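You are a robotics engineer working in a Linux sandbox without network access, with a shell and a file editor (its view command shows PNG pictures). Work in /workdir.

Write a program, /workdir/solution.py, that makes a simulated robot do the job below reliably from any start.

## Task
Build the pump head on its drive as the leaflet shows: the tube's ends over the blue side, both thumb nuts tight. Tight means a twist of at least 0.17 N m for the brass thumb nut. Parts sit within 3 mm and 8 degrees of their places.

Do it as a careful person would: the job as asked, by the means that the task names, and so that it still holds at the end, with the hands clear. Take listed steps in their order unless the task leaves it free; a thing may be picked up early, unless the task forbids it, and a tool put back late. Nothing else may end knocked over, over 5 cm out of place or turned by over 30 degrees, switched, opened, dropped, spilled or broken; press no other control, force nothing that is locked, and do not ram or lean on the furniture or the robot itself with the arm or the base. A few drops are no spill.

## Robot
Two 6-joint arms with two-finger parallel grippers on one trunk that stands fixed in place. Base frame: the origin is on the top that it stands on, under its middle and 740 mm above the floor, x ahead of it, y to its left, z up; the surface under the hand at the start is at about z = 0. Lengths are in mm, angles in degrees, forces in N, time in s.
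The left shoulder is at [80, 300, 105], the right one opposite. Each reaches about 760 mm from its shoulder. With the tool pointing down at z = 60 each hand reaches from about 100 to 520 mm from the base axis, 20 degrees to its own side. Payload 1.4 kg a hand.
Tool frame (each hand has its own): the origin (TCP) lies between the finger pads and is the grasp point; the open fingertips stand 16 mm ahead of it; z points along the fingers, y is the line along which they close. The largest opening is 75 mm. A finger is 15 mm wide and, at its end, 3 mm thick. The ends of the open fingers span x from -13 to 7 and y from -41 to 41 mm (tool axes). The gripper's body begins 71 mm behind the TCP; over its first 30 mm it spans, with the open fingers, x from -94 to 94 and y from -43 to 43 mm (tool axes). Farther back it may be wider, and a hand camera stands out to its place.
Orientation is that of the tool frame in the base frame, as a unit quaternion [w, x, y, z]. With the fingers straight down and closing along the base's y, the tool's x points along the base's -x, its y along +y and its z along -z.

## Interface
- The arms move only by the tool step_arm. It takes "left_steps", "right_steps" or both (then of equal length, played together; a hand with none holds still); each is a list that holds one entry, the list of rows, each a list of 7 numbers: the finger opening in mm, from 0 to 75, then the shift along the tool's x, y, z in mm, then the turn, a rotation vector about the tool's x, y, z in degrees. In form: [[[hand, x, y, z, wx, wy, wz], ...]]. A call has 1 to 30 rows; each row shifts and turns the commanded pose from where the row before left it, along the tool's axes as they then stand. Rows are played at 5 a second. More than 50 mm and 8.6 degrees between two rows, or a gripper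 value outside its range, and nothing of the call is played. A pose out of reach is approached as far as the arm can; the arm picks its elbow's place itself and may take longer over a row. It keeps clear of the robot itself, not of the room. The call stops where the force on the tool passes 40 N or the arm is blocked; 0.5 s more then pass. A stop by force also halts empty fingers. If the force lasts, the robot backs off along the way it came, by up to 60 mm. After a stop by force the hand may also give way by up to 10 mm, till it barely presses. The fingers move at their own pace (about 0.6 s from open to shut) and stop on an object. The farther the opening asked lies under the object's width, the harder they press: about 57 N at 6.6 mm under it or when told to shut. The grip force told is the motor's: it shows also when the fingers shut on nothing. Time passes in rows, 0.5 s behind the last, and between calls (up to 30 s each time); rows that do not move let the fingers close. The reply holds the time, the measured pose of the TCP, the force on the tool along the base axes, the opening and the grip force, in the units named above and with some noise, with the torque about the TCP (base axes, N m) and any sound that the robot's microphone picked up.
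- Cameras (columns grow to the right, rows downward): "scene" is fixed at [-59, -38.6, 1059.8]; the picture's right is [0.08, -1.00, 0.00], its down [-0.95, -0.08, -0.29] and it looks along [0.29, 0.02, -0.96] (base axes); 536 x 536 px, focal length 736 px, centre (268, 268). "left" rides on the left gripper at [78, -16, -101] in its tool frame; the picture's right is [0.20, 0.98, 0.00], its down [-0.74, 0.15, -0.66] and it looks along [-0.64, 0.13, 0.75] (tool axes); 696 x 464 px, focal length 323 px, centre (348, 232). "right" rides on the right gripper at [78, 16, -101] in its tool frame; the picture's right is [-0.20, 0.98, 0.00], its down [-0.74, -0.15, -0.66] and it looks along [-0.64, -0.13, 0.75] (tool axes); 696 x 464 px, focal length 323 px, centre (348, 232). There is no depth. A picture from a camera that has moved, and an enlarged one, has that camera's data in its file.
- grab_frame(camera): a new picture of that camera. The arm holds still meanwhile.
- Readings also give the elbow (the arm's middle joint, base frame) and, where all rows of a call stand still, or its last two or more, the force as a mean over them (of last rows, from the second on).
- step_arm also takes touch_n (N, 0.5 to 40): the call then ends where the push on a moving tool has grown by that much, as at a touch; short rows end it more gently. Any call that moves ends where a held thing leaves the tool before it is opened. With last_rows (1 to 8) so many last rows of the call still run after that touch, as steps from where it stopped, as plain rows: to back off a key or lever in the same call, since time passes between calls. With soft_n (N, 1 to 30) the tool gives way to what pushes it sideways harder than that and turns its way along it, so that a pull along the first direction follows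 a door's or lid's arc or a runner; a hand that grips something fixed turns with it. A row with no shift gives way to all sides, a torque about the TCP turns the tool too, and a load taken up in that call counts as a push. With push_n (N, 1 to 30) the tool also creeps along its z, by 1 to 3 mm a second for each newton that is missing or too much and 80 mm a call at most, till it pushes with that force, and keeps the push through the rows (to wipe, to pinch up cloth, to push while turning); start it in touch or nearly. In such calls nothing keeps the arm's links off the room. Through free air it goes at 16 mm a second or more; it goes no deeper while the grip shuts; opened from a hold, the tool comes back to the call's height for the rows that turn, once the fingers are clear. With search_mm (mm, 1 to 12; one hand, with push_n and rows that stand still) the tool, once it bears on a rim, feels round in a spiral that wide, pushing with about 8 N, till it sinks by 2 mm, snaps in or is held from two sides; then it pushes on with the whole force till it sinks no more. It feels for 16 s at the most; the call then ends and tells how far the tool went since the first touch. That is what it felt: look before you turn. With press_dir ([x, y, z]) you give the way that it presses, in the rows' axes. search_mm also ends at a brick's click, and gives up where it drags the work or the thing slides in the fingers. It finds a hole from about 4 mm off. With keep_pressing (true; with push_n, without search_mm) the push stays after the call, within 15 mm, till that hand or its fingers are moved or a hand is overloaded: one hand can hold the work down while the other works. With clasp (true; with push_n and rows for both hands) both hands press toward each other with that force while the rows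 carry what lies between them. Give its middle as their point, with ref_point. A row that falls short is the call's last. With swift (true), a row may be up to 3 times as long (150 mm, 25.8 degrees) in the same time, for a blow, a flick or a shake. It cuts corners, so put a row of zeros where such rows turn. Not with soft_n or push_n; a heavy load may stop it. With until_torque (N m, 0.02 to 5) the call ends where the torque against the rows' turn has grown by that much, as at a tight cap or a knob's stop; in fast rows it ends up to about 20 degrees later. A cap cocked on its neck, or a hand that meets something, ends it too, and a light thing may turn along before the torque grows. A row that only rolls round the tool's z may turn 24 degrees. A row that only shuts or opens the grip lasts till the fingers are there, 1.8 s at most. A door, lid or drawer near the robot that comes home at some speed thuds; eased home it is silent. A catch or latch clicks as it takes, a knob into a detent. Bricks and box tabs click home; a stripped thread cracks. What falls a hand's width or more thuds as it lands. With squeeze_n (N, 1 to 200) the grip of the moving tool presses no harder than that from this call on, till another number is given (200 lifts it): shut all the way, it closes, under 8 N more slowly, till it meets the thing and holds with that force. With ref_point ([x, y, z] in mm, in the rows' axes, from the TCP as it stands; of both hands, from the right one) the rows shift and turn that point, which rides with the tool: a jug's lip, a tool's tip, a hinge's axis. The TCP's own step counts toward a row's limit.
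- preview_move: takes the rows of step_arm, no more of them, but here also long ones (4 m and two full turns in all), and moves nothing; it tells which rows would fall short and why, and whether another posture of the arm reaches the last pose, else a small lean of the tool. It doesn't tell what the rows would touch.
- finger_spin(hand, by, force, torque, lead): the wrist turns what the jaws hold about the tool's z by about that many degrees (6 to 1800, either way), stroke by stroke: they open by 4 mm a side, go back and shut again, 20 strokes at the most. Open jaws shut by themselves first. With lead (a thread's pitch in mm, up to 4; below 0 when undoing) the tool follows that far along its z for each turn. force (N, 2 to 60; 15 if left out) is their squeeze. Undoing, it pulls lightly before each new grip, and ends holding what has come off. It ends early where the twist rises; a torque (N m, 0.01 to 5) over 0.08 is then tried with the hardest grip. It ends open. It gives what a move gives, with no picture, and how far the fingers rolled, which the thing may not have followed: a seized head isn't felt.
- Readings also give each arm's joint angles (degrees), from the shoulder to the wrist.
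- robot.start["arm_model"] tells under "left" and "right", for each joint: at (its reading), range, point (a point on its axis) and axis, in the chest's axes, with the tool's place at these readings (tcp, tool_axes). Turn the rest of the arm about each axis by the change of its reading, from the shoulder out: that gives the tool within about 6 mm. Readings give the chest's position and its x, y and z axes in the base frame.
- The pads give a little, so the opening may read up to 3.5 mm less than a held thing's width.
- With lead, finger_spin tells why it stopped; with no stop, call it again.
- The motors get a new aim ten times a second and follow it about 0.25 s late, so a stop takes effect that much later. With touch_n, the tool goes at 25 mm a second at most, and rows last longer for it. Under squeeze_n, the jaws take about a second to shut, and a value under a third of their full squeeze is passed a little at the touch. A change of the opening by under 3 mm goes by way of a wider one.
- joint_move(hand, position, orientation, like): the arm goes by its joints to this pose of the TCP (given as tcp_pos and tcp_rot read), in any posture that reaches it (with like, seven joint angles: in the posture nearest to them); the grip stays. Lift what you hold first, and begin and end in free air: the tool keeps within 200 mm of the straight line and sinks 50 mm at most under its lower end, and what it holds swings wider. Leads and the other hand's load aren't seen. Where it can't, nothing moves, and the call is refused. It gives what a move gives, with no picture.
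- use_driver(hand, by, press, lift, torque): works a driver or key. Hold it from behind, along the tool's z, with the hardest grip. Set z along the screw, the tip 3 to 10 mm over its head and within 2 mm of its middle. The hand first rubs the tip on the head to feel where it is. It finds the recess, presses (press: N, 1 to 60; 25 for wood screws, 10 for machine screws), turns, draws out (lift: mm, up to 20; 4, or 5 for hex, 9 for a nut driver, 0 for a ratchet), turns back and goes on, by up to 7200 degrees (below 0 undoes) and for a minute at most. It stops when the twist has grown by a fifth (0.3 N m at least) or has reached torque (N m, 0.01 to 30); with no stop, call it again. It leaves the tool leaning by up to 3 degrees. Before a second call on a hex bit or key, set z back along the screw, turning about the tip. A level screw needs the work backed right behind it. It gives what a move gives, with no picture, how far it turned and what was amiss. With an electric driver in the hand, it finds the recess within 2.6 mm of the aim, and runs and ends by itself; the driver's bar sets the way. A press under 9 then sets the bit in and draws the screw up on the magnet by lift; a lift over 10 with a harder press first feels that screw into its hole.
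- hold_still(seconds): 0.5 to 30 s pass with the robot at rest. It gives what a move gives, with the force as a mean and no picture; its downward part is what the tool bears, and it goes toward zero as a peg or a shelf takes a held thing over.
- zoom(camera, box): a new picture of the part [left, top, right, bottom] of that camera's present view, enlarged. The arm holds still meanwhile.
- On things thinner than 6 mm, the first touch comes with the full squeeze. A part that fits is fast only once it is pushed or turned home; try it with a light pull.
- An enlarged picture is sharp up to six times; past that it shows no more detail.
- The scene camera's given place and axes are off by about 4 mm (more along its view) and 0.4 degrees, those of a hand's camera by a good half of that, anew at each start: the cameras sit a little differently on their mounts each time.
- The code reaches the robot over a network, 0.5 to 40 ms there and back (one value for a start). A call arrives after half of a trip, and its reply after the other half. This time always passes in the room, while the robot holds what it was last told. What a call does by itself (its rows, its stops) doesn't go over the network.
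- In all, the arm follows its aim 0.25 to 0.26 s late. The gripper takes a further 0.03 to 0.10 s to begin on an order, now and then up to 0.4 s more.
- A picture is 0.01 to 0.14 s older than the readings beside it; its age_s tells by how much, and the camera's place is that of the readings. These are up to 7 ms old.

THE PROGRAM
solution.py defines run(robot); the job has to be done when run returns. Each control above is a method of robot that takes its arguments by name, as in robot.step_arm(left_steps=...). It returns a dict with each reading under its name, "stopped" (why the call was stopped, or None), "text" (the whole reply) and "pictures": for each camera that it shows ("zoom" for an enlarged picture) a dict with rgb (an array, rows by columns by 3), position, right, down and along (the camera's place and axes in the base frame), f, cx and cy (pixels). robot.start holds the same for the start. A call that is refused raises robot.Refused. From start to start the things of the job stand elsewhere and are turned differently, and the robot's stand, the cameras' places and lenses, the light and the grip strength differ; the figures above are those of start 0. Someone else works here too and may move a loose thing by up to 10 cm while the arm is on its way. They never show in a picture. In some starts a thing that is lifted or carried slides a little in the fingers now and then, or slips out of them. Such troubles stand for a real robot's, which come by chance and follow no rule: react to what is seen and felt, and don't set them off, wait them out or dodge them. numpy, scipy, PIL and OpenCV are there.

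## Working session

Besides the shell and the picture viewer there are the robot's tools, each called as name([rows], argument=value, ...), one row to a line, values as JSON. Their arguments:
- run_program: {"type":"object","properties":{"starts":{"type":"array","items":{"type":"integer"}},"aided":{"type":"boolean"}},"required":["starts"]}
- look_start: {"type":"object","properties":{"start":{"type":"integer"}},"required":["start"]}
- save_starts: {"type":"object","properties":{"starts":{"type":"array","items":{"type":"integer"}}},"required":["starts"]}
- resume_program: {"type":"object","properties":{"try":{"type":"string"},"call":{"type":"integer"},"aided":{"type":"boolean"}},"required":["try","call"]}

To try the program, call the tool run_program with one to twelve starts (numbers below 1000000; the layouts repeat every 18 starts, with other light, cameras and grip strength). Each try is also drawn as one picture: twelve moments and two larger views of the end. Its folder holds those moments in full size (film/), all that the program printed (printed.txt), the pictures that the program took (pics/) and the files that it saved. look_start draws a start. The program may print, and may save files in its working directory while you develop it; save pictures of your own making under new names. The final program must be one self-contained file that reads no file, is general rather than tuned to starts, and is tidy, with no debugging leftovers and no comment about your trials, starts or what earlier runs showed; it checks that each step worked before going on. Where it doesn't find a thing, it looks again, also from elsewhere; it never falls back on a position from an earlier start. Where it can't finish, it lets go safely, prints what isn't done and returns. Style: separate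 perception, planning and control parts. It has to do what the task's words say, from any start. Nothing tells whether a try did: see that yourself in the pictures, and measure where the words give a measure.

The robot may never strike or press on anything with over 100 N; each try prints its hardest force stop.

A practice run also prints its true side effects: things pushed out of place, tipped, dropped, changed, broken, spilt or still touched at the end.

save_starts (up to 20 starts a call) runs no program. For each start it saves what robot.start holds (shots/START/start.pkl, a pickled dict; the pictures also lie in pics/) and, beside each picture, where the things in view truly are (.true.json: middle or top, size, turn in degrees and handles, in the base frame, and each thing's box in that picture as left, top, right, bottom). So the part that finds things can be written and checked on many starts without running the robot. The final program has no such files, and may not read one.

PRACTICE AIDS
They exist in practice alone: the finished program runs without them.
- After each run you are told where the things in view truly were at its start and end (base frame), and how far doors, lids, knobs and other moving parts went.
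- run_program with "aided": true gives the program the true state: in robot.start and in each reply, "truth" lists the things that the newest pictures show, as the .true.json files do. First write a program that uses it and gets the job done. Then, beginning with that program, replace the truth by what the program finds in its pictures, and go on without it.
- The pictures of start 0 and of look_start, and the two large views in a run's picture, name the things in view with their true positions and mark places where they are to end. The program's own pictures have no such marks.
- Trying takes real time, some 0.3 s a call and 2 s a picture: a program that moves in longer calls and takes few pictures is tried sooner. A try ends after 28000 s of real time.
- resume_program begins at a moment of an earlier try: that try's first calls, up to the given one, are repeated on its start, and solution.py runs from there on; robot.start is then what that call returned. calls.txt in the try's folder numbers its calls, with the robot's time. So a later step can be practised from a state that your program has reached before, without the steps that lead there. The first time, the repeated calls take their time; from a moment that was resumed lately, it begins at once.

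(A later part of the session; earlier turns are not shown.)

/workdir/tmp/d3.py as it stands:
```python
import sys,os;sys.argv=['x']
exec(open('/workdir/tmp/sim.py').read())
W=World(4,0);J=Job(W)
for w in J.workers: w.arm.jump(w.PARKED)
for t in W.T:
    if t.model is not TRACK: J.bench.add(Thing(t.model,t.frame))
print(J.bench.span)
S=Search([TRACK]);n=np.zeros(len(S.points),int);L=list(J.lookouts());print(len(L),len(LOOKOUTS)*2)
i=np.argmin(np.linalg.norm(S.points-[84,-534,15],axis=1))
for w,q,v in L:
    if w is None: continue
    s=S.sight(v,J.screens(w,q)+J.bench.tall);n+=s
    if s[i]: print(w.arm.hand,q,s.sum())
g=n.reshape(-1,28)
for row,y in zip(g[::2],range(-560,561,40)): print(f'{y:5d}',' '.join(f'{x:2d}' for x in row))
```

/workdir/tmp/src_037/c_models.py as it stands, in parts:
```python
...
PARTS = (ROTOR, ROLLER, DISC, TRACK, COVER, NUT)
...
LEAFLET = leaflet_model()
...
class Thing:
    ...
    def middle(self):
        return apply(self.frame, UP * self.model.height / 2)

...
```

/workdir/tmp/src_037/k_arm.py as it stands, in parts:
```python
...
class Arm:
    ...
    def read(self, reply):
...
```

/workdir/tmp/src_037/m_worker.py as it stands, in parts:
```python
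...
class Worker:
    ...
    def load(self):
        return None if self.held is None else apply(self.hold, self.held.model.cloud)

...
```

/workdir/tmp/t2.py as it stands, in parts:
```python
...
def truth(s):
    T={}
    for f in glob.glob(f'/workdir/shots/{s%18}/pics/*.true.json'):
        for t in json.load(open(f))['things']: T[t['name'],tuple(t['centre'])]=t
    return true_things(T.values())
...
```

```bash
cd /workdir; cat src/m_worker.py
```

```text
# ---------------------------------------------------------------- control: an arm with its camera

class Bench:
    """What is known to be on the table, and what has gone missing."""

    def __init__(self):
        self.things, self.lost, self.not_there = [], [], []
        self.span = (-440, 440)

    def all(self, model):
        return [thing for thing in self.things if thing.model is model]

    def loose(self, model):
        return [thing for thing in self.all(model) if not thing.mounted]

    @property
    def drive(self):
        return self.all(DRIVE)[0]

    @property
    def drive_looks(self):
        """The model that the drive is followed by, and the mounted track if that is a part of it."""
        track = [thing for thing in self.all(TRACK) if thing.mounted]
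        return DRIVE_WITH_TRACK if track else DRIVE, track

    @property
    def tall(self):
        """The screens of the things that can hide a whole part."""
        return [thing.screen for thing in self.things if thing.model in (DRIVE, LEAFLET)]

    @property
    def shunned(self):
        """Things that were seen from afar more than once, but were not there on a close look."""
        return [thing for thing in self.not_there
                if sum(other.model is thing.model and other.distance(thing.middle) < 15 for other in self.not_there) > 1]

    def add(self, thing):
        earlier = [old for old in self.lost if old.model is thing.model]
        if earlier:
            self.lost.remove(earlier[0])
            self.move(earlier[0], thing.frame)
        self.things.append(earlier[0] if earlier else thing)
        ys = thing.corners[:, 1]
        self.span = min(self.span[0], int(ys.min()) - 180), max(self.span[1], int(ys.max()) + 180)

    def move(self, thing, frame):
        """Gives a thing a new pose; the drive stands level on the table and takes along what is mounted."""
        if thing.model is DRIVE:
            frame = pose(frame[:3, 3] * [1, 1, 0], yaw=yaw_of(frame))
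            for rider in self.things:
                rider.frame = frame @ inv(thing.frame) @ rider.frame if rider.mounted else rider.frame
        thing.frame = frame

    def lose(self, thing, times=1):
        thing.mounted = False
        self.things.remove(thing)
        self.lost.append(thing)
        self.not_there += [Thing(thing.model, thing.frame)] * times
        return Setback(f"the {thing.model.name} is not where it was")

    def near(self, point, distance, *without):
        return [thing for thing in self.things if thing not in without and thing.distance(point, distance) < distance]

    def screens(self, thing, *without):
        """The things that may hide a part of this one."""
        return [other.screen for other in self.near(thing.middle, thing.model.radius + 70, thing, *without)
                if other.corners[:, 2].max() > thing.frame[2, 3] + 2 and not other.repeats(thing)]


class Worker:
    """One arm with its camera: looks at things, takes them and puts them in place."""

    PARKED = np.array([-8.0, -28.0, 100.0, 82.0, 90.0, 0.0])
    AROUND_NUT, TIGHT = 45.0, 0.27

    def __init__(self, robot, hand, bench):
        self.arm = Arm(robot, hand)
        self.camera = HandCamera(robot, self.arm)
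        self.bench, self.other = bench, None
        self.held, self.hold, self.grip = None, None, None
        self.drive_bias, self.taken_at = None, None
        self.target, self.failures = None, []

    # -- moving about

    def space(self, *without, other_at=None):
        obstacles = [thing.obstacle for thing in self.bench.things if thing not in (self.held, *without)]
        other = arm_solid(self.other.arm.kinematics, self.other.arm.joints if other_at is None else other_at)
        return Space(self.arm.kinematics, obstacles + [(other, np.eye(4)), (fence(*self.bench.span), np.eye(4))])

    def planner(self, part, *without):
        space = self.space(part, *without, other_at=self.PARKED)
        return Planner(space, self.camera.mount[:3, 3], self.failures, part, self.grip if part is self.held else grip_for(part))

    @property
    def load(self):
        return None if self.held is None else apply(self.hold, self.held.model.cloud)

    @property
    def load_radius(self):
        return 0.0 if self.held is None else self.held.model.radius

    def travel(self, joints, opening=None):
        width = self.arm.width if opening is None else max(opening, self.arm.width)
        tightness, stops = self.space().route(self.arm.joints, joints, width, self.load)
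        if tightness > 0.6:
            raise Setback("there is no free way")
        self.arm.opening = self.arm.opening if opening is None else opening
        self.arm.follow(stops[1:])

    def hover(self, tool, heights, wanted, opening=None, sight=None):
        """Goes to the lowest of the heights over a tool pose at which the hand is clear, with a part in sight if given."""
        self.target, kinematics = tool, self.arm.kinematics
        tools = np.array([eased(kinematics, shifted(tool, UP * height), radius=self.load_radius) for height in heights])
        joints = kinematics.inverse(tools)
        gaps = np.minimum(self.space().clearance(tools, opening or self.arm.width, self.load), body_gap(kinematics, joints) + 15)
        merit = np.where(kinematics.margin(joints) > 0, np.minimum(gaps, wanted), -np.inf)
        if sight is not None:
            merit -= [30 * max(self.planner(sight).hidden(frame) - 0.3, 0) for frame in tools]
        self.travel(self.arm.posture(tools[merit.argmax()]), opening)

    def go_over(self, thing):
        self.target = self.planner(thing).overlook()[1]
        self.travel(self.arm.posture(self.target), 75.0)

    def descend(self, tool):
        """Comes down to a tool pose, a little to the side where something tall stands close by."""
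        space, heights = self.space(), np.linspace(10, max(self.arm.tool[2, 3] - tool[2, 3], 10), 8)

        def room(aside):
            return min(space.clearance([shifted(tool, aside + UP * z) for z in heights], self.arm.width).min(), 7)

        aside = max([np.zeros(3), *around(10, 0, count=8)], key=room)
        for stop in (aside + UP * heights[-1], aside) if aside.any() else ():
            self.arm.slide(eased(self.arm.kinematics, shifted(tool, stop), 0.0), 8.0)
        self.arm.slide(eased(self.arm.kinematics, tool, 0.0), 8.0)

    def park(self):
        self.target = None
        if np.abs(self.arm.joints - self.PARKED).max() > 5:
            self.travel(self.PARKED)

    def rise(self, height):
        self.arm.slide(eased(self.arm.kinematics, shifted(self.arm.tool, UP * height), radius=self.load_radius), 8.0)

    def lift(self):
        """Rises off the table, and over the studs where the hand is at the drive."""
        tool, level = self.arm.tool, 35.0
        lowest = apply(tool, [[0, 0, 16]] if self.held is None else self.load)[:, 2].min()
        if any(drive.distance(tool[:3, 3] * [1, 1, 0] + UP * 20) < 5 for drive in self.bench.all(DRIVE)):
            level = STUD_TOP + 15
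        if lowest < level:
            self.rise(max(level - lowest, 25))

    # -- looking

    def screens(self, thing, *without):
        if self.held is not None:
            self.held.frame = self.arm.tool @ self.hold
        return [self.arm.screen] + self.bench.screens(thing, *without)

    def see_drive(self, reach):
        """Corrects the arm by where its camera sees the drive; gives how far off that seemed."""
        drive, (model, track) = self.bench.drive, self.bench.drive_looks
        screens, spread = self.screens(drive, *track), [10, 10, 10, 5, 5, 5]
        view = self.camera.close_up(apply(drive.frame, block((-75, 75), (-60, 60), (DECK, STUD_TOP))), reach)
        fit = refine(view, model, drive.frame, spread, 3.0, screens) if reach <= 4 else Fit(drive.frame)
        if fit.score < 0.7:
            turns = range(-40, 41, 4) if reach > 50 else (-4, 0, 4)
            guesses = variants(drive.frame, view, turns, (-14, -7, 0, 7, 14))
            fit = max(fit, hunt(view, model, guesses, max(reach, 12), spread, screens, 0.82 if reach > 20 else 0.68))
        offset = np.linalg.norm(offset_between(drive.frame, fit.frame, UP * DECK)[:2])
        if fit.score < (0.55 if offset < 8 else 0.66):
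            if reach > 50:
                raise Setback("the drive is not where it was")
            return self.see_drive(45 if reach < 35 else 110)
        if offset > 20 and self.drive_bias is not None:
            raise Setback("the drive is not where it was")
        if offset > 55:
            self.bench.move(drive, fit.frame)
        self.arm.correct(drive.frame @ inv(fit.frame) @ self.arm.tool)
        self.drive_bias = self.arm.kinematics.bias
        return offset

    def meet_drive(self):
        """Looks at the drive from high above, to learn the arm's bias there; gives how far off the drive seemed."""
        self.arm.kinematics.bias, self.drive_bias = NO_BIAS, None
        self.go_over(self.bench.drive)
        self.camera.calibrate()
        offset = self.see_drive(40)
        self.see_drive(4)
        return offset

    def see_fallen(self, model):
        """Looks for a part that has fallen onto the drive; the next such look is to be from elsewhere."""
        self.meet_drive()
        built = [self.bench.drive] + [thing for thing in self.bench.things if thing.mounted]
        view = self.camera.close_up(apply(built[0].frame, block((-75, 75), (-60, 60), (DECK, STUD_TOP + 15))), 10)
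        for thing in find_fallen(view, model, built, [self.arm.screen]):
            self.bench.add(thing)
        self.failures.append(self.target)

    def see_near(self, thing, spread, reach=0.0, view=None):
        view = view or self.camera.close_up(thing.corners, 6 + reach / 2)
        fit = fit_near(view, thing.model, thing.frame, spread, reach, self.screens(thing))
        return Fit(thing.least_turned(fit.frame), fit.score, fit.share)

    def see_loose(self, part):
        """Finds a loose part from above it, and the things around it; the part's known height corrects the arm's."""
        model, view = part.model, self.camera.whole()
        seen = Thing(model, spot_loose(view, part, self.screens(part)))
        fit = fit_loose(self.camera.close_up(seen.corners, 8), model, seen.frame, self.screens(seen, part))
        seen.frame = seen.least_turned(fit.frame)
        if fit.merit < 0.62 or any(thing.mounted and thing.repeats(seen) for thing in self.bench.things):
            raise self.bench.lose(part)
        shift = UP * np.clip(part.middle[2] - seen.middle[2], -10, 10)
        self.arm.correct(shifted(self.arm.tool, shift))
        part.frame, view.frame = shifted(seen.frame, shift), self.camera.frame
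        self.see_around(part, view)

    def see_around(self, part, view):
        for thing in self.bench.near(part.middle, 100, part):
            if thing.repeats(part) and not thing.mounted:
                self.bench.lose(thing)
            elif not thing.mounted and thing.model not in (DRIVE, LEAFLET):
                fit = match(view, thing.model, variants(thing.frame, view, (-3, 0, 3)), 20, [6, 6, 3, 2, 2, 3], self.screens(thing))
                if fit.score > 0.65 and fit.share > 0.3:
                    thing.frame = fit.frame

    def see_held(self, view=None):
        """Measures how the part lies in the hand."""
        part = self.held
        part.frame = self.arm.tool @ self.hold
        view = view or self.camera.close_up(part.corners, 10)
        fit = self.see_near(part, [4, 4, 4, 4, 4, 5], 8, view) if self.holding else Fit(part.frame)
        if part.model is ROLLER and fit.score:
            fit = max(refine(view, ROLLER, centred(guess, self.arm.tool), [4, 0.03, 4, 0.1, 4, 5], 1.0, self.screens(part))
                      for guess in variants(fit.frame, view, depths=np.arange(-6, 7, 1.5)))
        if fit.score < 0.5:
            raise Setback(f"the {part.model.name} is not in the hand as it should be")
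        part.frame, self.hold = fit.frame, inv(self.arm.tool) @ fit.frame

    def see_work(self, seat, reach=4):
        """Measures the drive, the part in the hand and what will carry it; gives the part's pose in its seat."""
        self.see_drive(reach)
        carrier, view = seat.carrier, None
        if carrier.model is ROTOR:
            view = self.camera.close_up(np.vstack([self.held.corners, carrier.corners]), 4)
        self.see_held(view)
        if carrier.model is ROTOR:
            fit = self.see_near(carrier, [0.5, 0.5, 0.1, 0.1, 0.1, 3], view=view)
            carrier.frame = fit.frame if fit.score > 0.5 else carrier.frame
        return inv(seat.frame()) @ self.held.frame

    def see_placed(self, part):
        """Measures a part that has been let go on the drive."""
        self.see_drive(4)
        fit = self.see_near(part, [2, 2, 3, 3, 3, 5], 8)
        if fit.score < 0.5:
            raise self.bench.lose(part)
        part.frame = fit.frame

    # -- taking and leaving

    @property
    def holding(self):
        return self.held is not None and self.arm.width > self.grip.width - 6

    def pick(self, part, seat):
        """Takes a part for a seat; tells whether it did, for a close look may show that this needs another plan."""
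        arm, near, self.grip = self.arm, None, grip_for(part)
        for _ in range(3):
            grasp = self.planner(part).choose(seat, near)[1] if grip_for(part) is self.grip else None
            if grasp is None:
                return False
            top = part.corners[:, 2].max() - apply(part.frame @ grasp, [0, 0, 16])[2]
            if near is not None and np.linalg.norm(rotvec(inv(near) @ part.frame @ grasp)) < 25:
                break
            near = part.frame @ grasp
            self.hover(near, top + np.array([26, 40, 60, 80, 110]), 20, self.grip.opening, part)
            self.see_loose(part)
        else:
            raise Setback(f"the {part.model.name} looks different from each side")
        self.target, ahead = part.frame @ grasp, UP * min(top + 4, 14)
        self.descend(shifted(self.target, UP * (top + 8)))
        arm.settle(shifted(self.target, ahead), 1.5, 0)
        fit = self.see_near(part, [4, 4, 4, 3, 3, 4], 6)
        if fit.score > 0.55 and fit.share > 0.2:
            part.frame = fit.frame
        elif self.planner(part).hidden(arm.tool) < 0.5:
            raise self.bench.lose(part)
        arm.settle(shifted(part.frame @ grasp, ahead), 0.7, 3)
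        if arm.lower(part.frame @ grasp) > 4.5:
            raise Setback(f"the fingers do not get down beside the {part.model.name}")
        arm.grip(0.0, squeeze_n=200)
        self.held, self.hold, self.taken_at = part, inv(arm.tool) @ part.frame, (arm.tool, part.frame)
        self.lift()
        self.see_held()
        return True

    def release(self):
        arm, part = self.arm, self.held
        part.frame = arm.tool @ self.hold
        arm.relax()
        arm.grip(self.grip.let_go)
        self.held = None
        self.rise(max(part.corners[:, 2].max() - apply(arm.tool, [0, 0, 16])[2], 0) + 25)

    def leave(self, tool, frame):
        """Sets the held part down with the tool at a pose; the part comes to rest at the frame."""
        arm, part = self.arm, self.held
        self.hover(tool, (30, 45, 65), 20)
        arm.slide(eased(arm.kinematics, shifted(tool, UP * 12), 0.0, self.load_radius), 8.0)
        arm.slide(shifted(tool, UP * -5), 3.0)
        self.release()
        part.frame = frame

    def put_down(self, spots):
        """Leaves the held part on the best of the spots, or where it was taken if none is in reach."""
        grasp, planner = inv(self.hold), self.planner(self.held)
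        options = [(*planner.turn_for(spot, grasp)[::-1], spot) for spot in spots]
        cost, turn, spot = min(options, key=first, default=(np.inf, None, None))
        if cost == np.inf:
            return self.leave(*self.taken_at)
        return self.leave(spot.tools(grasp[None])[0, turn], spot.frame(spot.turns[turn]))

    def get_clear(self):
        """Stops pressing and rises after a setback; a part that has left the hand counts as lost."""
        arm = self.arm
        if self.target is not None:
            self.failures.append(self.target)
        self.target = None
        arm.relax()
        if not self.holding:
            if self.held in self.bench.things:
                self.held.frame = arm.tool @ self.hold
                self.bench.lose(self.held)
            self.held = None
            arm.grip(min(arm.width + 10, 75.0) if arm.opening == 0 else arm.opening)
        self.lift()

    # -- building

    def enter(self, seat):
        """Brings the held part over its seat and a little way onto it; gives the part's pose once home."""
        arm, part = self.arm, self.held
        arm.kinematics.bias = self.drive_bias

        def tool_at(height):
            return shifted(seat.frame(seat.turns[turn]), UP * height) @ inv(self.hold)

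        def line_up(tolerance, tries):
            arm.settle(tool_at(seat.entry + 4), tolerance, tries, self.hold[:3, 3], part.model.radius * (part.model.period > 20))

        for _ in range(3):
            turn, cost = self.planner(part).turn_for(seat, inv(self.hold))
            if cost == np.inf:
                raise Setback(f"the {part.model.name} cannot be brought to its seat as it is held")
            self.hover(tool_at(STUD_TOP - seat.frame()[2, 3]), (20, 35), 15)
            self.see_work(seat, 15)
            if arm.kinematics.margin(arm.kinematics.inverse(tool_at(seat.entry + 4))) > 0.5:
                break
        arm.slide(eased(arm.kinematics, tool_at(seat.entry + 10), 0.0, part.model.radius), 8.0)
        for _ in range(5):
            line_up(0.8, 2)
            self.see_work(seat)
            line_up(0.35, 6)
            arm.dip(apply(inv(seat.frame()) @ arm.tool, self.hold[:3, 3])[2] - seat.entry + 7)
            if seat.entered(self.see_work(seat)):
                return seat.frame(seat.turns[turn])
            self.rise(16)
        raise Setback(f"the {part.model.name} does not go onto its seat")

    def sink(self, home):
        """Lowers the held part from its entry to its home.

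        The track's tube may catch on the edge of a roller, where pressing only wedges it; so a track that stays high
        is lifted and brought down again a little to the side.
        """
        arm, drop = self.arm, self.grip.drop
        if not drop and self.held.frame[2, 3] - home[2, 3] < 1:
            return
        for aside in (0, 6, 0, 10, -4, 4, 0):
            goal = home @ pose([0, aside, drop - 1.5]) @ inv(self.hold)
            arm.slide(goal, 3.0)
            if not drop or (inv(home) @ arm.tool @ self.hold)[2, 3] < drop + 2.8:
                return
            arm.slide(shifted(goal, UP * 22), 4.0)

    def insert(self, seat):
        """Puts the held part into its seat and checks that it sits there."""
        part, home = self.held, self.enter(seat)
        self.sink(home)
        self.release()
        part.frame = home
        self.see_placed(part)
        if not seat.holds(part.frame):
            raise Setback(f"the {part.model.name} does not sit right")
        part.mounted = True

    def twist(self, nut, tools, squeeze, torque):
        """Turns a nut through the tool poses, lets go and turns back; tells whether the torque ended the stroke."""
        arm = self.arm
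        rows = [arm.posture(tool) + arm.lag for tool in tools]
        arm.grip(0.0, squeeze_n=squeeze)
        stopped = arm.play(rows[1:] + rows[-1:], until_torque=torque)
        reached = np.argmin([np.abs(row - arm.joints).max() for row in rows])
        arm.play([arm.joints] * 2, [0.0, self.AROUND_NUT])
        self.held, nut.mounted = None, True
        arm.follow(rows[reached::-1])
        return "torque" in (stopped or "")

    def start_nut(self, thread):
        """Sets the held nut on its stud and gives it a first turn."""
        nut = self.held
        self.enter(thread)
        self.twist(nut, self.planner(nut).stroke(thread, self.arm.kinematics.forward(self.arm.aim - self.arm.lag)), 35, 0.15)
        self.rise(25)

    def tighten(self, nut, thread):
        """Runs a nut down stroke by stroke, then turns it with the hardest grip till the twist stops it twice."""
        arm, planner = self.arm, self.planner(nut)
        grasp = planner.twisting_grasp(thread)[1]

        def start():
            return shifted(thread.frame(), UP * np.clip(nut.frame[2, 3] - thread.frame()[2, 3], -1, 6)) @ grasp

        arm.kinematics.bias = self.drive_bias
        self.hover(start(), (30, 45), 12, self.AROUND_NUT)
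        self.see_drive(10)
        arm.slide(start(), 5.0)
        stops, turned_by = 0, 0.0
        for count in itertools.count():
            if count % 3 == 0 or stops:
                self.see_placed(nut)
                if not thread.centres(nut.frame):
                    nut.mounted = False
                    raise Setback("a nut is not on its stud")
            arm.settle(start(), 1.3, 1)
            tools = planner.stroke(thread, start(), 2.5 if stops else thread.STEP)
            stopped = self.twist(nut, tools, *((200, self.TIGHT) if stops else (35, 0.15)))
            stops = stops + 1 if stopped else 0
            turned_by += thread.STEP * len(tools)
            if stops == 3 or turned_by > 4500:
                break
        self.see_placed(nut)
        self.rise(30)
        if stops < 3 or not thread.holds(nut.frame):
            raise Setback("a nut does not come tight")
```

```bash
cd /workdir; cat src/g_space.py src/k_arm.py
```

```text
# ---------------------------------------------------------------- planning: free space and paths

MAST = Solid([cylinder(52, 0, 40), cylinder(46, 40, 95),
              np.vstack([around(24, 80), around(30, 650, (-170, 0))])])
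MAST_ROD = ((0, 0, 80), (-170, 0, 650), 28)
ARM_BASES = Solid([piece for y in (-300, 300)
                   for piece in (cylinder(50, 0, 165, (65, y)), block((25, 95), (y - 100, y + 100), (0, 20)))])

# The robot keeps its hands off itself by rough shapes: balls (x, y, z, radius) in tool axes, and round-ended rods.
HAND_BALLS = [(x, side * y, z, radius) for side in (1, -1)
              for x, y, z, radius in ((-1, 36, -1, 18), (-2, 52, -61, 22), (-35, 27, -66, 47), (-77, 44, -74, 32))]
BODY_RODS = [((0, 0, 0), (0, 0, 26), 50), ((9, 0, 80), (-267, 0, 650), 18),
             ((60, 231, 46), (60, 369, 46), 38), ((60, -231, 46), (60, -369, 46), 38)]


def rod_gaps(points, start, end, radius):
    along, out = np.subtract(end, start), points - start
    share = np.clip((out * along).sum(-1, keepdims=True) / (along * along).sum(-1, keepdims=True), 0, 1)
    return np.linalg.norm(out - share * along, axis=-1) - radius


def body_gap(kinematics, joints):
    """How far the hand is from where the robot would hold it back, and the forearm from the mast, for a stack of postures."""
    tool, points, _ = kinematics.chain(joints, NO_BIAS)
    balls = np.array(HAND_BALLS + [(83, -19 * kinematics.side, -121, 24)])
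    centres = balls[:, :3] @ tool[..., :3, :3].swapaxes(-1, -2) + tool[..., None, :3, 3]
    rods = BODY_RODS + [(points[..., 1:2, :], points[..., 2:3, :], 40)]
    gaps = [(rod_gaps(centres, *rod) - balls[:, 3]).min(-1) for rod in rods]
    forearm = np.linspace(points[..., 2, :], points[..., 3, :], 6, axis=-2)
    return np.nan_to_num(np.min(gaps + [rod_gaps(forearm, *MAST_ROD).min(-1) - 50], 0), nan=-90.0)


@functools.lru_cache(maxsize=None)
def hand_cloud(opening, side):
    """Points on the hand in tool axes, closer together toward the fingertips."""
    fingers = [finger_pieces(s, opening) for s in (1, -1)]
    return np.vstack([Solid([f[0] for f in fingers]).cloud(4.0), Solid([f[1] for f in fingers]).cloud(8.0),
                      Solid(hand_solid(opening).pieces[2:4] + hand_solid(opening).pieces[6:]
                            + [block((66, 94), (-16 * side - 14, -16 * side + 14), (-118, -86))]).cloud(16.0)])


def arm_solid(kinematics, joints):
    tool, points, _ = kinematics.chain(joints)
    around_joint = block((-45, 45), (-45, 45), (-45, 45))
    links = [np.vstack([a + around_joint, b + around_joint]) for a, b in zip(points[1:4], points[2:5])]
    return Solid(links + [apply(tool, block((-98, 94), (-64, 64), (-170, -50))), apply(tool, block((-52, 7), (-58, 58), (-50, 16)))])


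@functools.lru_cache(maxsize=None)
def fence(low, high):
    """Walls that keep the hands between two values of y."""
    return Solid([block((-600, 1200), ys, (0, 900)) for ys in ((low - 500, low), (high, high + 500))])


def eased(kinematics, tool, margin=3.0, radius=0.0, pivot=(0, 0, 16)):
    """A tool pose leaned out or in just enough to come within reach, and raised by what a load of that radius dips."""
    pivot = apply(tool, pivot)
    axis = np.cross(unit([*(pivot[:2] - kinematics.base), 0]), UP)
    for lean in sorted(range(69, -30, -1), key=abs):
        leaned = shifted(turned(tool, axis * lean, pivot), UP * radius * math.sin(math.radians(abs(lean))))
        if kinematics.margin(kinematics.inverse(leaned)) >= margin:
            return leaned
    return tool


class Space:
    """What one arm must keep clear of: the table, the robot, and the solids given with their poses."""

    def __init__(self, kinematics, obstacles):
        self.kinematics = kinematics
        self.obstacles = [(solid, inv(frame)) for solid, frame in obstacles] + [(MAST, np.eye(4)), (ARM_BASES, np.eye(4))]

    def wrist_cloud(self, frames):
        """The wrist motor, which stands out from the hand in the plane of the arm."""
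        wrist = frames[:, :3, :3] @ self.kinematics.wrist + frames[:, :3, 3]
        across = unit(np.cross(UP, wrist - [*self.kinematics.base, 0]))
        out = unit(np.cross(frames[:, :3, 2], across))
        axes = np.stack([out, across, np.cross(out, across)], 1)
        return wrist[:, None] + block((30, 65, 100), (-32, 0, 32), (-32, 32)) @ axes

    def points(self, frames, opening, load=None):
        frames = np.reshape(frames, (-1, 4, 4))
        cloud = hand_cloud(round(opening), self.kinematics.side)
        cloud = cloud if load is None else np.vstack([cloud, load])
        points = cloud @ frames[:, :3, :3].transpose(0, 2, 1) + frames[:, None, :3, 3]
        return np.concatenate([points, self.wrist_cloud(frames)], 1)

    def clearance(self, frames, opening, load=None):
        """For each tool pose, the least distance of the hand (and the load's points) from anything."""
        points = self.points(frames, opening, load)
        gaps = [solid.distance(apply(back, points)).min(-1) for solid, back in self.obstacles]
        return np.min(gaps + [points[..., 2].min(1)], 0)

    def crowding(self, frame, opening, rise, floor):
        """A cost for coming down onto a tool pose, which grows with everything that the hand passes closely."""
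        points = self.points([shifted(frame, UP * z) for z in (0, rise / 2, rise)], opening).reshape(-1, 3)
        gaps = np.concatenate([solid.gaps(apply(back, points), 14.0) for solid, back in self.obstacles]
                              + [[min(points[:, 2].min() - floor, 14.0)]])
        return ((14 - gaps) ** 3 / 1000).sum() + 10 * np.maximum(0.5 - gaps, 0).max()

    def hidden(self, points, eye):
        """The share of the points that the obstacles hide from the eye."""
        return screened(points, eye, [(solid, inv(back), -1.0) for solid, back in self.obstacles]).mean()

    def room(self, points, reach):
        """How far each point is from the nearest obstacle."""
        return np.min([solid.distance(apply(back, points), reach) for solid, back in self.obstacles], 0)

    def tightness(self, stops, opening, load, wanted=25.0):
        """The share by which a way along postures lacks the room wanted; less is wanted near ends that are tight."""
        path = self.joined(stops)
        frames = self.kinematics.forward(path)
        gaps = np.minimum(self.clearance(frames, opening, load), body_gap(self.kinematics, path) + 15)
        run = np.concatenate([[0], np.cumsum(np.linalg.norm(np.diff(frames[:, :3, 3], axis=0), axis=1))])
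        needed = np.minimum(wanted, np.minimum(gaps[0] + 0.3 * run, gaps[-1] + 0.3 * (run[-1] - run)) - 3)
        return ((needed - gaps) / (np.maximum(needed, 0) + 10)).max()

    def route(self, start, goal, opening, load=None):
        """A way between two postures as (tightness, stops): straight, over cruising postures, or else bent by trial."""
        def cruise(joints, lift):
            return np.array([joints[0], lift, 82 - lift * 0.75, 80, 90, joints[5]])

        def raised(joints, by):
            return joints + [0, -by * 0.3, -by * 0.7, by * 0.4, 0, 0]

        def rated(between):
            stops = [start, *np.clip(np.reshape(between, (-1, 6)), *(self.kinematics.limits + [3, -3]).T), goal]
            return self.tightness(stops, opening, load), stops

        options = [[]] + [[raised(start, by), raised(goal, by)] for by in (10, 20)]
        for lift in (0, -25):
            a, b = cruise(start, lift), cruise(goal, lift)
            options += [[a], [b], [a, b], [raised(start, 12), a, b, raised(goal, 12)]]
        ways, dice = [], np.random.default_rng(0)
        for between in options:
            ways.append(rated(between))
            if ways[-1][0] <= 0:
                return ways[-1]
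        best = min(ways, key=first)
        for count in range(240):
            if best[0] < 0.1 + count / 800:
                break
            between = best[1][1:-1] if count % 2 else []
            if not len(between):
                shares = np.sort(dice.choice([0, 0.3, 0.7, 1], (2, 6)), 0)
                between = [raised(start + (goal - start) * share, dice.uniform(0, 20)) for share in shares]
            best = min(best, rated(between + dice.normal(size=np.shape(between)) * dice.uniform(0, 10)), key=first)
        return best

    @staticmethod
    def joined(stops, step=3.0):
        legs = [np.linspace(a, b, int(np.abs(b - a).max() / step) + 2)[1:] for a, b in zip(stops, stops[1:])]
        return np.vstack([stops[0], *legs])


# ---------------------------------------------------------------- control: one arm

class Setback(Exception):
    """A step did not work; the job looks again and tries anew."""


class Arm:
    """Moves one arm to true tool poses, making up for the friction and the bias of its joints."""

    FRICTION = np.array([0.25, 0.7, 0.7, 0.35, 0.35, 0.3])
    BIAS_SPREAD = np.array([3.0] * 6 + [4.0] * 3)
    SIDES = np.array([1, 1, 1, -1, 1, 1])
    SHOULDER, TRIMMING = np.eye(6)[1], [0, 1, 3, 5]

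    def __init__(self, robot, hand):
        self.robot, self.hand = robot, hand
        model = robot.start["arm_model"][hand], np.array(robot.start["chest position"])
        self.as_read, self.kinematics = Kinematics(*model), Kinematics(*model)
        self.opening = 75.0
        self.read(robot.start)
        self.aim = self.joints
        self.lag, self.way = np.zeros(6), np.zeros(6)

    def read(self, reply):
        w, *xyz = reply[self.hand + "_tcp_rot"]
        joints = self.as_read.inverse(pose(reply[self.hand + "_tcp_pos"], Rotation.from_quat([*xyz, w]).as_matrix()))
        told = np.delete(reply[self.hand + "_joint angles"], 2)
        self.joints = joints if np.abs(joints - told).max() < 1.0 else told
        self.width = reply[self.hand + "_grip_width"]
        self.reply = reply
        if reply["stopped"]:
            self.aim = self.joints
        return reply["stopped"]

    @property
    def tool(self):
        return self.kinematics.forward(self.joints)

    @property
    def screen(self):
        return hand_solid(round(self.width)), self.tool, 1.2

    def correct(self, true_tool):
        """Takes the likeliest bias with which the present readings mean this pose."""
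        for _ in range(3):
            miss = np.concatenate([true_tool[:3, 3] - self.tool[:3, 3], rotvec(true_tool @ inv(self.tool))])
            slope = np.hstack([self.kinematics.jacobian(self.joints), np.eye(6, 3)])
            gain = (slope * self.BIAS_SPREAD ** 2).T
            self.kinematics.bias = gain @ np.linalg.solve(slope @ gain + 1e-3 * np.eye(6), miss + slope @ self.kinematics.bias)

    def posture(self, tool):
        joints = self.kinematics.inverse(tool)
        if self.kinematics.margin(joints) < -2.0:
            raise Setback("a pose is out of reach")
        return joints

    def play(self, postures, openings=None, **options):
        """Plays one row for each posture; gives why the arm stopped early, or None."""
        postures = np.clip(postures, *(self.as_read.limits + [0.3, -0.3]).T)
        rows = [(joints, opening) for a, b, opening in zip([self.aim, *postures], postures, openings or itertools.repeat(self.opening))
                for joints in self.rows_through([a, b], 48.0, 8.4)]
        for start in range(0, len(rows), 30):
            steps = []
            for joints, self.opening in rows[start:start + 30]:
                step = inv(self.as_read.forward(self.aim)) @ self.as_read.forward(joints)
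                steps.append([float(v) for v in (self.opening, *step[:3, 3], *rotvec(step))])
                self.aim = joints
            if self.read(self.robot.step_arm(**{self.hand + "_steps": [steps]}, **options)):
                return self.reply["stopped"]
        return None

    def rows_through(self, stops, shift=40.0, turn=8.0):
        """Postures along straight lines in joint space, with the tool at most so far apart."""
        rows = []
        for a, b in zip(stops, stops[1:]):
            probe = [self.as_read.forward(q) for q in np.linspace(a, b, 13)]
            steps = [inv(p) @ q for p, q in zip(probe, probe[1:])]
            longest = max(max(np.linalg.norm(s[:3, 3]) / shift, np.linalg.norm(rotvec(s)) / turn) for s in steps)
            rows += list(np.linspace(a, b, math.ceil(12 * longest + 1e-6) + 1)[1:])
        return rows

    def jump(self, joints):
        """Goes by the joints to a posture, which also makes the commanded pose known again."""
        self.aim = np.clip(joints, *(self.as_read.limits + [1.0, -1.0]).T)
        frame = self.as_read.forward(self.aim)
        x, y, z, w = Rotation.from_matrix(frame[:3, :3]).as_quat().tolist()
        try:
            self.read(self.robot.joint_move(hand=self.hand, position=frame[:3, 3].tolist(), orientation=[w, x, y, z],
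                                            like=np.insert(self.aim, 2, 0).tolist()))
        except self.robot.Refused as refusal:
            self.aim = self.joints
            raise Setback(f"the {self.hand} arm cannot go there: {refusal}") from None

    def follow(self, stops):
        """Goes through free air along postures."""
        rows = self.rows_through([self.aim, *stops])
        self.way = np.zeros(6)
        if self.play(rows + rows[-1:]):
            raise Setback(f"the {self.hand} arm was stopped on its way: {self.reply['stopped']}")
        if np.abs(self.joints - stops[-1]).max() > 4.0:
            self.jump(stops[-1])

    def grip(self, opening, **options):
        return self.play([self.aim] * 2, [opening] * 2, **options)

    def line_to(self, goal, step):
        """Rows that take the tool straight from its aim to a pose, leading by the lag."""
        start = self.kinematics.forward(self.aim - self.lag)
        shift, turn = goal[:3, 3] - start[:3, 3], rotvec(goal @ inv(start))
        count = math.ceil(max(np.linalg.norm(shift) / step, np.linalg.norm(turn) / 4.0) + 1e-6)
        frames = [shifted(turned(start, turn * s, start[:3, 3]), shift * s) for s in np.arange(1, count + 1) / count]
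        return [self.posture(eased(self.kinematics, frame, margin=-1.0)) + self.lag for frame in frames]

    def slide(self, goal, step=4.0, **options):
        rows = self.line_to(goal, step)
        self.way = np.zeros(6)
        return self.play(rows + rows[-1:], **options)

    def relax(self):
        """Takes back the command to where the arm is, so that it presses no more."""
        self.lag, self.way = np.zeros(6), np.zeros(6)
        rows = self.rows_through([self.aim, self.joints])
        self.play(rows + rows[-1:])

    def approach(self, aim, chosen):
        """Backs the chosen joints off and brings them to an aim, each always from the same side."""
        friction = np.maximum(self.FRICTION, self.SHOULDER * np.minimum(self.lag, 1.4))
        before = aim - chosen * self.way * (2 * friction + 0.3)
        stopped = self.play(self.rows_through([self.aim, before], 15.0, 5.0) + [before, (before + aim) / 2, aim, aim])
        if stopped or np.abs(self.aim - self.joints).max() > 5:
            raise Setback(f"the {self.hand} arm has met something")

    def settle(self, goal, tolerance, tries, point=(0, 0, 16), radius=0.0):
        """Brings a point of the tool onto its goal, and trims each way of missing it with one joint alone."""
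        target = self.posture(goal)
        if not self.way.any() or np.abs(self.joints - target).max() > 1.2:
            self.lag, self.way = (self.lag if self.way.any() else self.SIDES * self.FRICTION), self.SIDES
            self.approach(target + self.lag, np.ones(6))
        for _ in range(tries):
            slope = self.kinematics.jacobian(self.joints)
            slope[:3] += np.radians(np.cross(slope[3:].T, self.tool[:3, :3] @ point)).T
            slope = slope[np.ix_([0, 1, 2, 5], self.TRIMMING)]
            miss = [*(apply(goal, point) - apply(self.tool, point)), rotvec(goal @ inv(self.tool))[2]]
            change = np.linalg.solve(slope, miss)
            wrong = np.abs(change) * np.linalg.norm(slope * [[1], [1], [0.25], [math.radians(radius)]], axis=0) > tolerance
            if not wrong.any():
                break
            chosen, step = np.zeros(6), np.zeros(6)
            chosen[self.TRIMMING], step[self.TRIMMING] = wrong, change * wrong
            self.approach(self.aim + 0.8 * step, chosen)
        self.lag = self.aim - self.joints

    def dip(self, depth):
        """Lowers the tool by the shoulder alone, so that the other joints stay exactly as they are."""
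        step = self.SHOULDER / -self.kinematics.jacobian(self.joints)[2, 1]
        start = np.where(step, np.maximum(self.aim, self.joints + self.FRICTION), self.aim)
        self.lag, goal = start - self.joints, self.tool[2, 3] - depth
        stopped = self.play([start + step * depth * share for share in (0.2, 0.4, 0.6, 0.8, 1, 1)])
        short = self.tool[2, 3] - goal
        if short > 2.5 and not stopped:
            self.play([self.aim + step * min(short, 8) * share for share in (0.5, 1, 1)])

    def lower(self, goal):
        """Slides down to a pose; gives how far the tool stays above it."""
        if not self.slide(goal) and self.tool[2, 3] - goal[2, 3] > 2.0:
            self.dip(min(self.tool[2, 3] - goal[2, 3], 6))
        return self.tool[2, 3] - goal[2, 3]
```

```bash
cd /workdir; ls shots | tr '\n' ' '; ls shots/20 shots/20/pics; python3 - <<'E'
import json,glob
for n in range(18,36):
    f=sorted(glob.glob(f'shots/{n}/pics/*scene*.true.json'))
    if not f: continue
    d=json.load(open(f[0]))
    if n==18: print(d if len(str(d))<1500 else str(d)[:1500])
    break
E
sed -n 1,80p tmp/sim.py
```

```text
0 1 10 11 12 13 14 15 16 17 2 3 38 4 46 5 6 7 8 9 # kinematic simulator with stub perception. usage: sim.py [-v] [-f faultrate] seeds...   (seed<18: true layout)
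__name__='x'
exec(open('/workdir/tmp/t2.py').read())
import traceback,collections
W=None
def footprint(t): return cv2.convexHull(np.float32(t.corners[:,:2]))
def layout(seed):
    R=np.random.default_rng(seed);U=R.uniform
    if seed<18: T=truth(seed);c=[t for t in T if t.model is LEAFLET][0].frame[1,3]
    else:
        c=U(-160,195)
        T=[Thing(LEAFLET,pose([U(555,628),c,0],yaw=U(-95,-85))),Thing(BOARDS[0],pose([U(285,350),c+U(215,250),0],yaw=U(-99,-86))),Thing(BOARDS[1],pose([U(270,348),c-U(235,310),0],yaw=U(-104,-80)))]
        T.append(Thing(DISC,T[1].frame@pose([48,33,14],yaw=U(0,120))))
    box={DRIVE:(170,440,-75,60),TRACK:(-5,365,-470,-100),COVER:(90,476,-420,-50),ROTOR:(150,475,30,330),NUT:(95,475,-430,70),ROLLER:(45,500,-120,290)}
    for m,(x0,x1,y0,y1) in box.items():
        while sum(t.model is m for t in T)<CLUES[m].count:
            t=Thing(m,pose([U(x0,x1),c+U(y0,y1),0],yaw=U(0,360)))
            if m is ROLLER and U()<0.03: t.frame=t.frame@pose([-8,0,9.5],rot([0,90,0]))
            p=apply(t.frame,m.cloud)
            if abs(t.middle[1])>535 or min(np.hypot(t.middle[0]-65,abs(t.middle[1])-300),999)<88 or np.hypot(t.middle[0]-65,abs(t.middle[1])-300)>490: continue
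            if min(s.distance(p).min() for s in (MAST,ARM_BASES))<12: continue
            if any(b.model in BOARDS and b.model.solid.distance(apply(inv(b.frame),p)).min()<1 for b in T):
                if m is DRIVE: continue
                t.frame=shifted(t.frame,UP*6.2);p=p+UP*6.2
                if not any(b.model in BOARDS and b.distance(t.middle*[1,1,0]+UP*3)<0 for b in T): continue
            if any(o.model.solid.distance(apply(inv(o.frame),p)).min()<(0.1 if o.model in BOARDS else 15) for o in T): continue
            if any(o.model in (TRACK,) and np.linalg.norm((o.middle-t.middle)[:2])<60 for o in T): continue
            T.append(t)
    if seed==14:
        t=[t for t in T if t.model is ROLLER and t.middle[0]>400][0];t.frame=pose(t.middle*[1,1,0],yaw=170)@pose([-8,0,9.5],rot([0,90,0]))
    return T
class SimArm:
    def __init__(s,w,hand):
        m=w.start['arm_model'][hand],np.array(w.start['chest position']);s.k,s.t=Kinematics(*m),Kinematics(*m)
        s.t.bias=np.r_[w.R.normal(size=6)*[0.6,0.6,0.6,1.5,1.5,1.5],0,0,0];s.q=np.delete(w.start[hand+'_joint angles'],2);s.cmd=s.k.forward(s.q)
        s.width=75.0;s.held=None;s.hand=hand
    @property
    def tool(s): return s.t.forward(s.q)
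class World:
    class Refused(Exception): pass
    def __init__(s,seed,faults):
        s.R=np.random.default_rng(seed+999);s.faults=faults
        s.start=pickle.load(open(f'/workdir/shots/{seed%18}/start.pkl','rb'));s.T=layout(seed);s.arms={h:SimArm(s,h) for h in HANDS}
        s.time=0;s.notes=[];s.hits={};s.calls=0;s.log=[];s.moved=False
        for h,a in s.arms.items():
            x,y,z,w=Rotation.from_matrix(a.cmd[:3,:3]).as_quat();s.start[h+'_tcp_pos']=a.cmd[:3,3].tolist();s.start[h+'_tcp_rot']=[w,x,y,z]
    def note(s,*a): s.notes.append(' '.join(map(str,a)));s.log.append(f'{s.time:.0f} ## '+s.notes[-1])
    def reply(s,stopped=None):
        r=dict(stopped=stopped,time=s.time,text='');s.calls+=1;s.time+=0.5
        if s.time>5000: raise TimeoutError('cap')
        for h,a in s.arms.items():
            f=a.k.forward(a.q);x,y,z,w=Rotation.from_matrix(f[:3,:3]).as_quat()
            r.update({h+'_tcp_pos':f[:3,3],h+'_tcp_rot':[w,x,y,z],h+'_joint angles':np.insert(a.q,2,0),h+'_grip_width':a.width})
            if stopped and a is s.last: a.cmd=f
        return r
    def where(s):
        return '/'.join(f.name for f in traceback.extract_stack() if f.name in ('pick','travel','release','leave','enter','sink','twist','tighten','get_clear','meet_drive','search','park','lift','jump'))
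    def collide(s,a):
        tool=a.tool;p=apply(tool,hand_cloud(round(a.width),a.k.side));load=None if a.held is None else apply(a.held.frame,a.held.model.cloud)
        def hit(what,d):
            k=(what,s.where())
            if what=='table' and 'leave' in k[1] or what in ('hand-cover','hand-track') and d<6 and k[1] in ('','twist','enter','tighten','tighten/twist'): return
            if k[1] in ('sink','release','release/lift') or what=='hand-cover' and d<3 and ('twist' in k[1] or 'tighten' in k[1]): return
            if d>s.hits.get(k,0): s.hits[k]=d;s.log.append(f'{s.time:.0f} ## hit {what} {d:.0f}')
        if p[:,2].min()<-2: hit('table',-p[:,2].min())
        o=s.arms[HANDS[a.hand=='left']]
        for name,solid,frame,t in [(t.model.name,t.model.solid,t.frame,t) for t in s.T if t is not a.held and np.linalg.norm(t.middle-tool[:3,3])<t.model.radius+260]+[('mast',MAST,np.eye(4),None),('base',ARM_BASES,np.eye(4),None)]:
            d=solid.distance(apply(inv(frame),p),5).min()
            if d<-1.5: hit('hand-'+name,-d)
            if load is not None and not (t is not None and (t.mounted or t.model is DRIVE) and any(w in s.where() for w in ('sink','twist','enter','release')) and 'travel' not in s.where()):
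                d=solid.distance(apply(inv(frame),load),5).min()
                if d<-3 and not (t is not None and t.model in BOARDS and 'travel' not in s.where()): hit(a.held.model.name+'-'+name,-d)
    def seats(s):
        d=[t for t in s.T if t.model is DRIVE][0];r=[t for t in s.T if t.model is ROTOR][0]
        out=[Seat(ROTOR,d,(0,0,DECK),8),Seat(TRACK,d,(0,0,DECK),46),Seat(COVER,d,(0,0,DECK+34),12)]+[Thread(d,x) for x in STUDS]
        return out+([Seat(ROLLER,r,(*p,8),23) for p in PINS]+[Seat(DISC,r,(0,0,24),7)] if r.mounted else [])
    def drop(s,t,fall=False):
        for seat in s.seats():
            p=inv(seat.frame())@t.frame
            if seat.model is t.model and np.hypot(*p[:2,3])<4 and p[2,3]<seat.entry and not fall:ls: cannot access 'shots/20': No such file or directory
ls: cannot access 'shots/20/pics': No such file or directory
```

```bash
cd /workdir; export OMP_NUM_THREADS=1 OPENBLAS_NUM_THREADS=1; time python3 tmp/d3.py; ls runs | tail -15
```

```text
(-700, 440)
75 100
 -560  0  0  1  0  0  0  0  0  0  1  0  1  1  1  1  1  1  1  1  1  2  2  2  2  2  1  2  2
 -520  0  0  0  1  1  0  0  1  1  0  2  2  2  1  2  1  0  1  1  2  3  3  2  2  1  2  2  2
 -480  0  0  0  1  1  1  1  1  1  1  0  2  3  2  3  1  1  2  3  3  3  3  2  2  3  2  3  3
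 -440  0  0  0  0  1  1  1  2  2  1  1  2  3  3  5  4  2  3  2  3  3  3  5  6  5  6  5  4
 -400  0  0  0  0  0  0  0  3  3  3  4  3  6  6  9 10 10  7  4  5  4  7  7  8  9  8  6  5
 -360  0  0  0  0  0  0  0  3  5  5  6  5  5  8 10  9  9 11  7  6  7  7  6  8 10  8  6  5
 -320  1  0  0  0  0  0  0  0  4  6  7  7  7  8  8 10 10 10  8  8  6  7  7  7  5  5  5  3
 -280  2  0  0  0  0  0  0  0  5  4  6  8  8  6 11 13 14 14 12 11  8  7  7  8  6  6  6  6
 -240  1  0  0  0  0  0  0  1  0  2  4  6  6  8  9 11 14 13  9  7  6  8  6 11 11 11  9  8
 -200  1  0  0  0  0  0  0  0  0  0  0  0  0  5  9  9 12 12 12 10 10  9 11 12 12 11 11  9
 -160  3  3  5  5  3  0  0  0  0  0  0  0  0  0  0  0 10 12 11  7  7  9  9 10  9 10  8  0
 -120  2  2  4  6  2  0  0  0  0  0  0  0  0  0  0  7  8  6  5  9 12 12 11  9  7  6  6  0
  -80  2  1  1  3  2  6  8  0  0  0  0  0  0  0  9 13 12 10 10  9 11 13  9  8  6  7  6  0
  -40  0  0  0  0  4  5  9 10 11  9  7  6  0  0  9 12 12 10 12 13 15 14 12  9  7  5  3  0
    0  0  0  0  0  0  4  8 14 10  8  9 10 10 13 16 18 14  8  8 10 12 14  8  6  6  4  2  0
   40  0  0  0  0  4  5  9 10 12 13 12 11 11 14 16 13 12 10 11 13 15 14 12  9  7  5  3  0
   80  1  1  1  3  2  5  9  9 12 12 12 15 19 17 17 14 13 10 11  9 13 13  9  8  5  6  6  0
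  120  2  2  3  8  8  8  8  9 10 10 15 14 15 15 14 14 11  8  5  8 11 12 10  9  7  6  6  4
  160  3  3  5  6  7  7  7  8  8 10  9 10 12 15 15 18 14 11 10  6  7  8  9 10  8  9  7  6
  200  1  0  0  0  0  0  0  5  6  8  9 10  8 13 15 13 12 10  9  8 10  9 11 12 11 10 10  8
  240  1  0  0  0  0  0  0  6  3  4  8  8  6  8  8  8 10 11  7  7  5  6  7  8  9  9  8  7
  280  2  0  0  0  0  0  0  0  5  4  7  7  5  5  8  9  9  9  7  6  6  5  4  5  3  4  4  4
  320  1  0  0  0  0  0  0  0  3  5  7  6  5  6  7  7  7  6  3  3  3  3  3  3  2  2  1  2
  360  0  0  0  0  0  0  0  1  3  3  4  3  3  4  6  4  4  5  2  1  3  3  3  3  3  3  2  2
  400  0  0  0  0  0  0  0  1  1  1  2  2  2  2  4  4  4  1  1  1  0  1  1  1  2  2  1  1
  440  0  0  0  0  0  0  0  1  1  1  1  1  1  1  3  3  1  1  1  1  1  0  1  1  1  1  1  1
  480  0  0  0  0  0  0  0  1  1  1  0  0  1  0  1  0  1  1  1  1  1  1  1  0  0  1  1  1
  520  0  0  0  0  0  0  0  1  1  0  0  0  0  0  1  0  0  0  0  0  1  1  1  1  0  0  0  0
  560  0  0  0  0  0  0  0  0  0  0  0  0  0  0  0  0  0  0  0  0  0  0  0  1  1  0  0  0
036_start97
036_start98
036_start99
037_start102
037_start103
037_start104
037_start105
037_start106
037_start107
037_start108
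037_start109
037_start110
037_start111
037_start112
037_start113
real	0m0.990s
user	0m0.884s
sys	0m0.066s
```

```bash
cd /workdir; ls runs/037_start112 runs/037_start112/pics | head -60; cat tmp/t2.py | head -60; python3 - <<'E'
import sys;sys.argv=['x']
exec(open('/workdir/tmp/t2.py').read().split("if __name__")[0])
for n in range(18):
    T=truth(n)
    print(n,' '.join(f'{t.model.name[:3]}({t.middle[0]:.0f},{t.middle[1]:.0f})' for t in T if t.model in PARTS and (abs(t.middle[1])>380 or t.middle[0]<130)), 'leaf',[round(t.middle[1]) for t in T if t.model is LEAFLET])
E
```

```text
runs/037_start112:
calls.txt
film
film.png
fits.pkl
pics
printed.txt
scan12.jpg
scan12.pkl
scan19.jpg
scan19.pkl
scan25.jpg
scan25.pkl
scan328.jpg
scan328.pkl
scan33.jpg
scan33.pkl
scan334.jpg
scan334.pkl
scan341.jpg
scan341.pkl
scan351.jpg
scan351.pkl
scan358.jpg
scan358.pkl
scan368.jpg
scan368.pkl
scan374.jpg
scan374.pkl
scan380.jpg
scan380.pkl
scan396.jpg
scan396.pkl
scan40.jpg
scan40.pkl
scan402.jpg
scan402.pkl
scan408.jpg
scan408.pkl
scan415.jpg
scan415.pkl
scan422.jpg
scan422.pkl
scan429.jpg
scan429.pkl
scan435.jpg
scan435.pkl
scan445.jpg
scan445.pkl
scan461.jpg
scan461.pkl
scan467.jpg
scan467.pkl
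scan47.jpg
scan47.pkl
scan473.jpg
scan473.pkl
scan480.jpg
scan480.pkl
scan487.jpg
exec(open('/workdir/tmp/sv.py').read())
def truth(s):
    T={}
    for f in glob.glob(f'/workdir/shots/{s%18}/pics/*.true.json'):
        for t in json.load(open(f))['things']: T[t['name'],tuple(t['centre'])]=t
    return true_things(T.values())
def robot_screens(v,d,name):
    out=[(MAST,np.eye(4),0),(ARM_BASES,np.eye(4),0)]
    for h,q in zip(HANDS,v.joints):
        k=Kinematics(d['start']['arm_model'][h],np.array(d['start']['chest position']))
        out.append((hand_solid(75),k.forward(q),2.0) if name.startswith(h) else (arm_solid(k,q),np.eye(4),-15))
    return out
_cand=candidates
def job(a):
    s,names=a;global candidates
    views,d=survey(s);T=truth(s);txt=[]
    for name,v in views.items():
        if not name.startswith(names): continue
        v.doubt=0.5 if name=='scene' else 2.5
        t0=time.time();out=[];tol=25 if name=='scene' else 60
        def err(m,f): return min([np.linalg.norm((t.middle-apply(f,UP*m.height/2))[:2]) for t in T if t.model is m] or [999])
        def candidates(table,m,*a):
            r=_cand(table,m,*a);fits=sorted((f for f,_ in r),reverse=True)
            out.append(m.name[:3]+m.name[-1]+' '+' '.join((f"*{f.score*100:.0f}" if err(m,f.frame)<tol else f"{f.score*100:.0f}") for i,f in enumerate(fits) if (i<=CLUES[m].count and f.score>.55) or err(m,f.frame)<tol))
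            return r
        found=scan(v,[],robot_screens(v,d,name))[0]
        false=[f'{t.model.name}{t.middle[:2].round()}' for t in found if err(t.model,t.frame)>=tol]
        miss=[f'{t.model.name}{t.middle[:2].round()}' for t in T if not any(f.model is t.model and np.linalg.norm((f.middle-t.middle)[:2])<tol for f in found)]
        txt.append(f"{s} {name} {time.time()-t0:.0f}s "+'|'.join(out)+(f'\n    FALSE {false}' if false else '')+(f'\n    MISS {miss}' if miss and name=='scene' else ''))
        pickle.dump([(t.model.name,t.frame) for t in found],open(f'/workdir/tmp/found_{s}_{name}.pkl','wb'))
    return '\n'.join(txt)
if __name__=='__main__':
    import multiprocessing as mp
    cv2.setNumThreads(1)
    with mp.Pool(2) as p:
        for r in p.imap(job,[(int(s),tuple(sys.argv[1].split(','))) for s in sys.argv[2:]]): print(r,flush=True)
0 rol(102,37) leaf [44]
1 nut(113,-203) nut(219,-436) leaf [-16]
2 rot(171,398) tra(-4,-117) leaf [135]
3  leaf [97]
4 rol(64,50) tra(82,-527) cov(394,-472) leaf [-115]
5 nut(112,-183) leaf [81]
6  leaf [97]
7 rol(174,451) leaf [166]
8 rol(117,159) tra(178,-525) leaf [-59]
9 tra(218,-462) leaf [-21]
10 rol(73,85) tra(113,-86) cov(190,-395) leaf [26]
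11 cov(208,-413) nut(335,-397) leaf [-15]
12 rot(314,424) leaf [97]
13 nut(126,145) leaf [195]
14 rol(86,164) tra(283,-404) cov(443,-429) nut(97,-519) leaf [-93]
15 cov(390,-381) leaf [-19]
16 rol(117,-101) tra(193,-497) cov(452,-474) nut(345,-407) leaf [-109]
17 rol(80,-139) rol(47,-83) tra(364,-456) cov(91,-460) leaf [-160]
```

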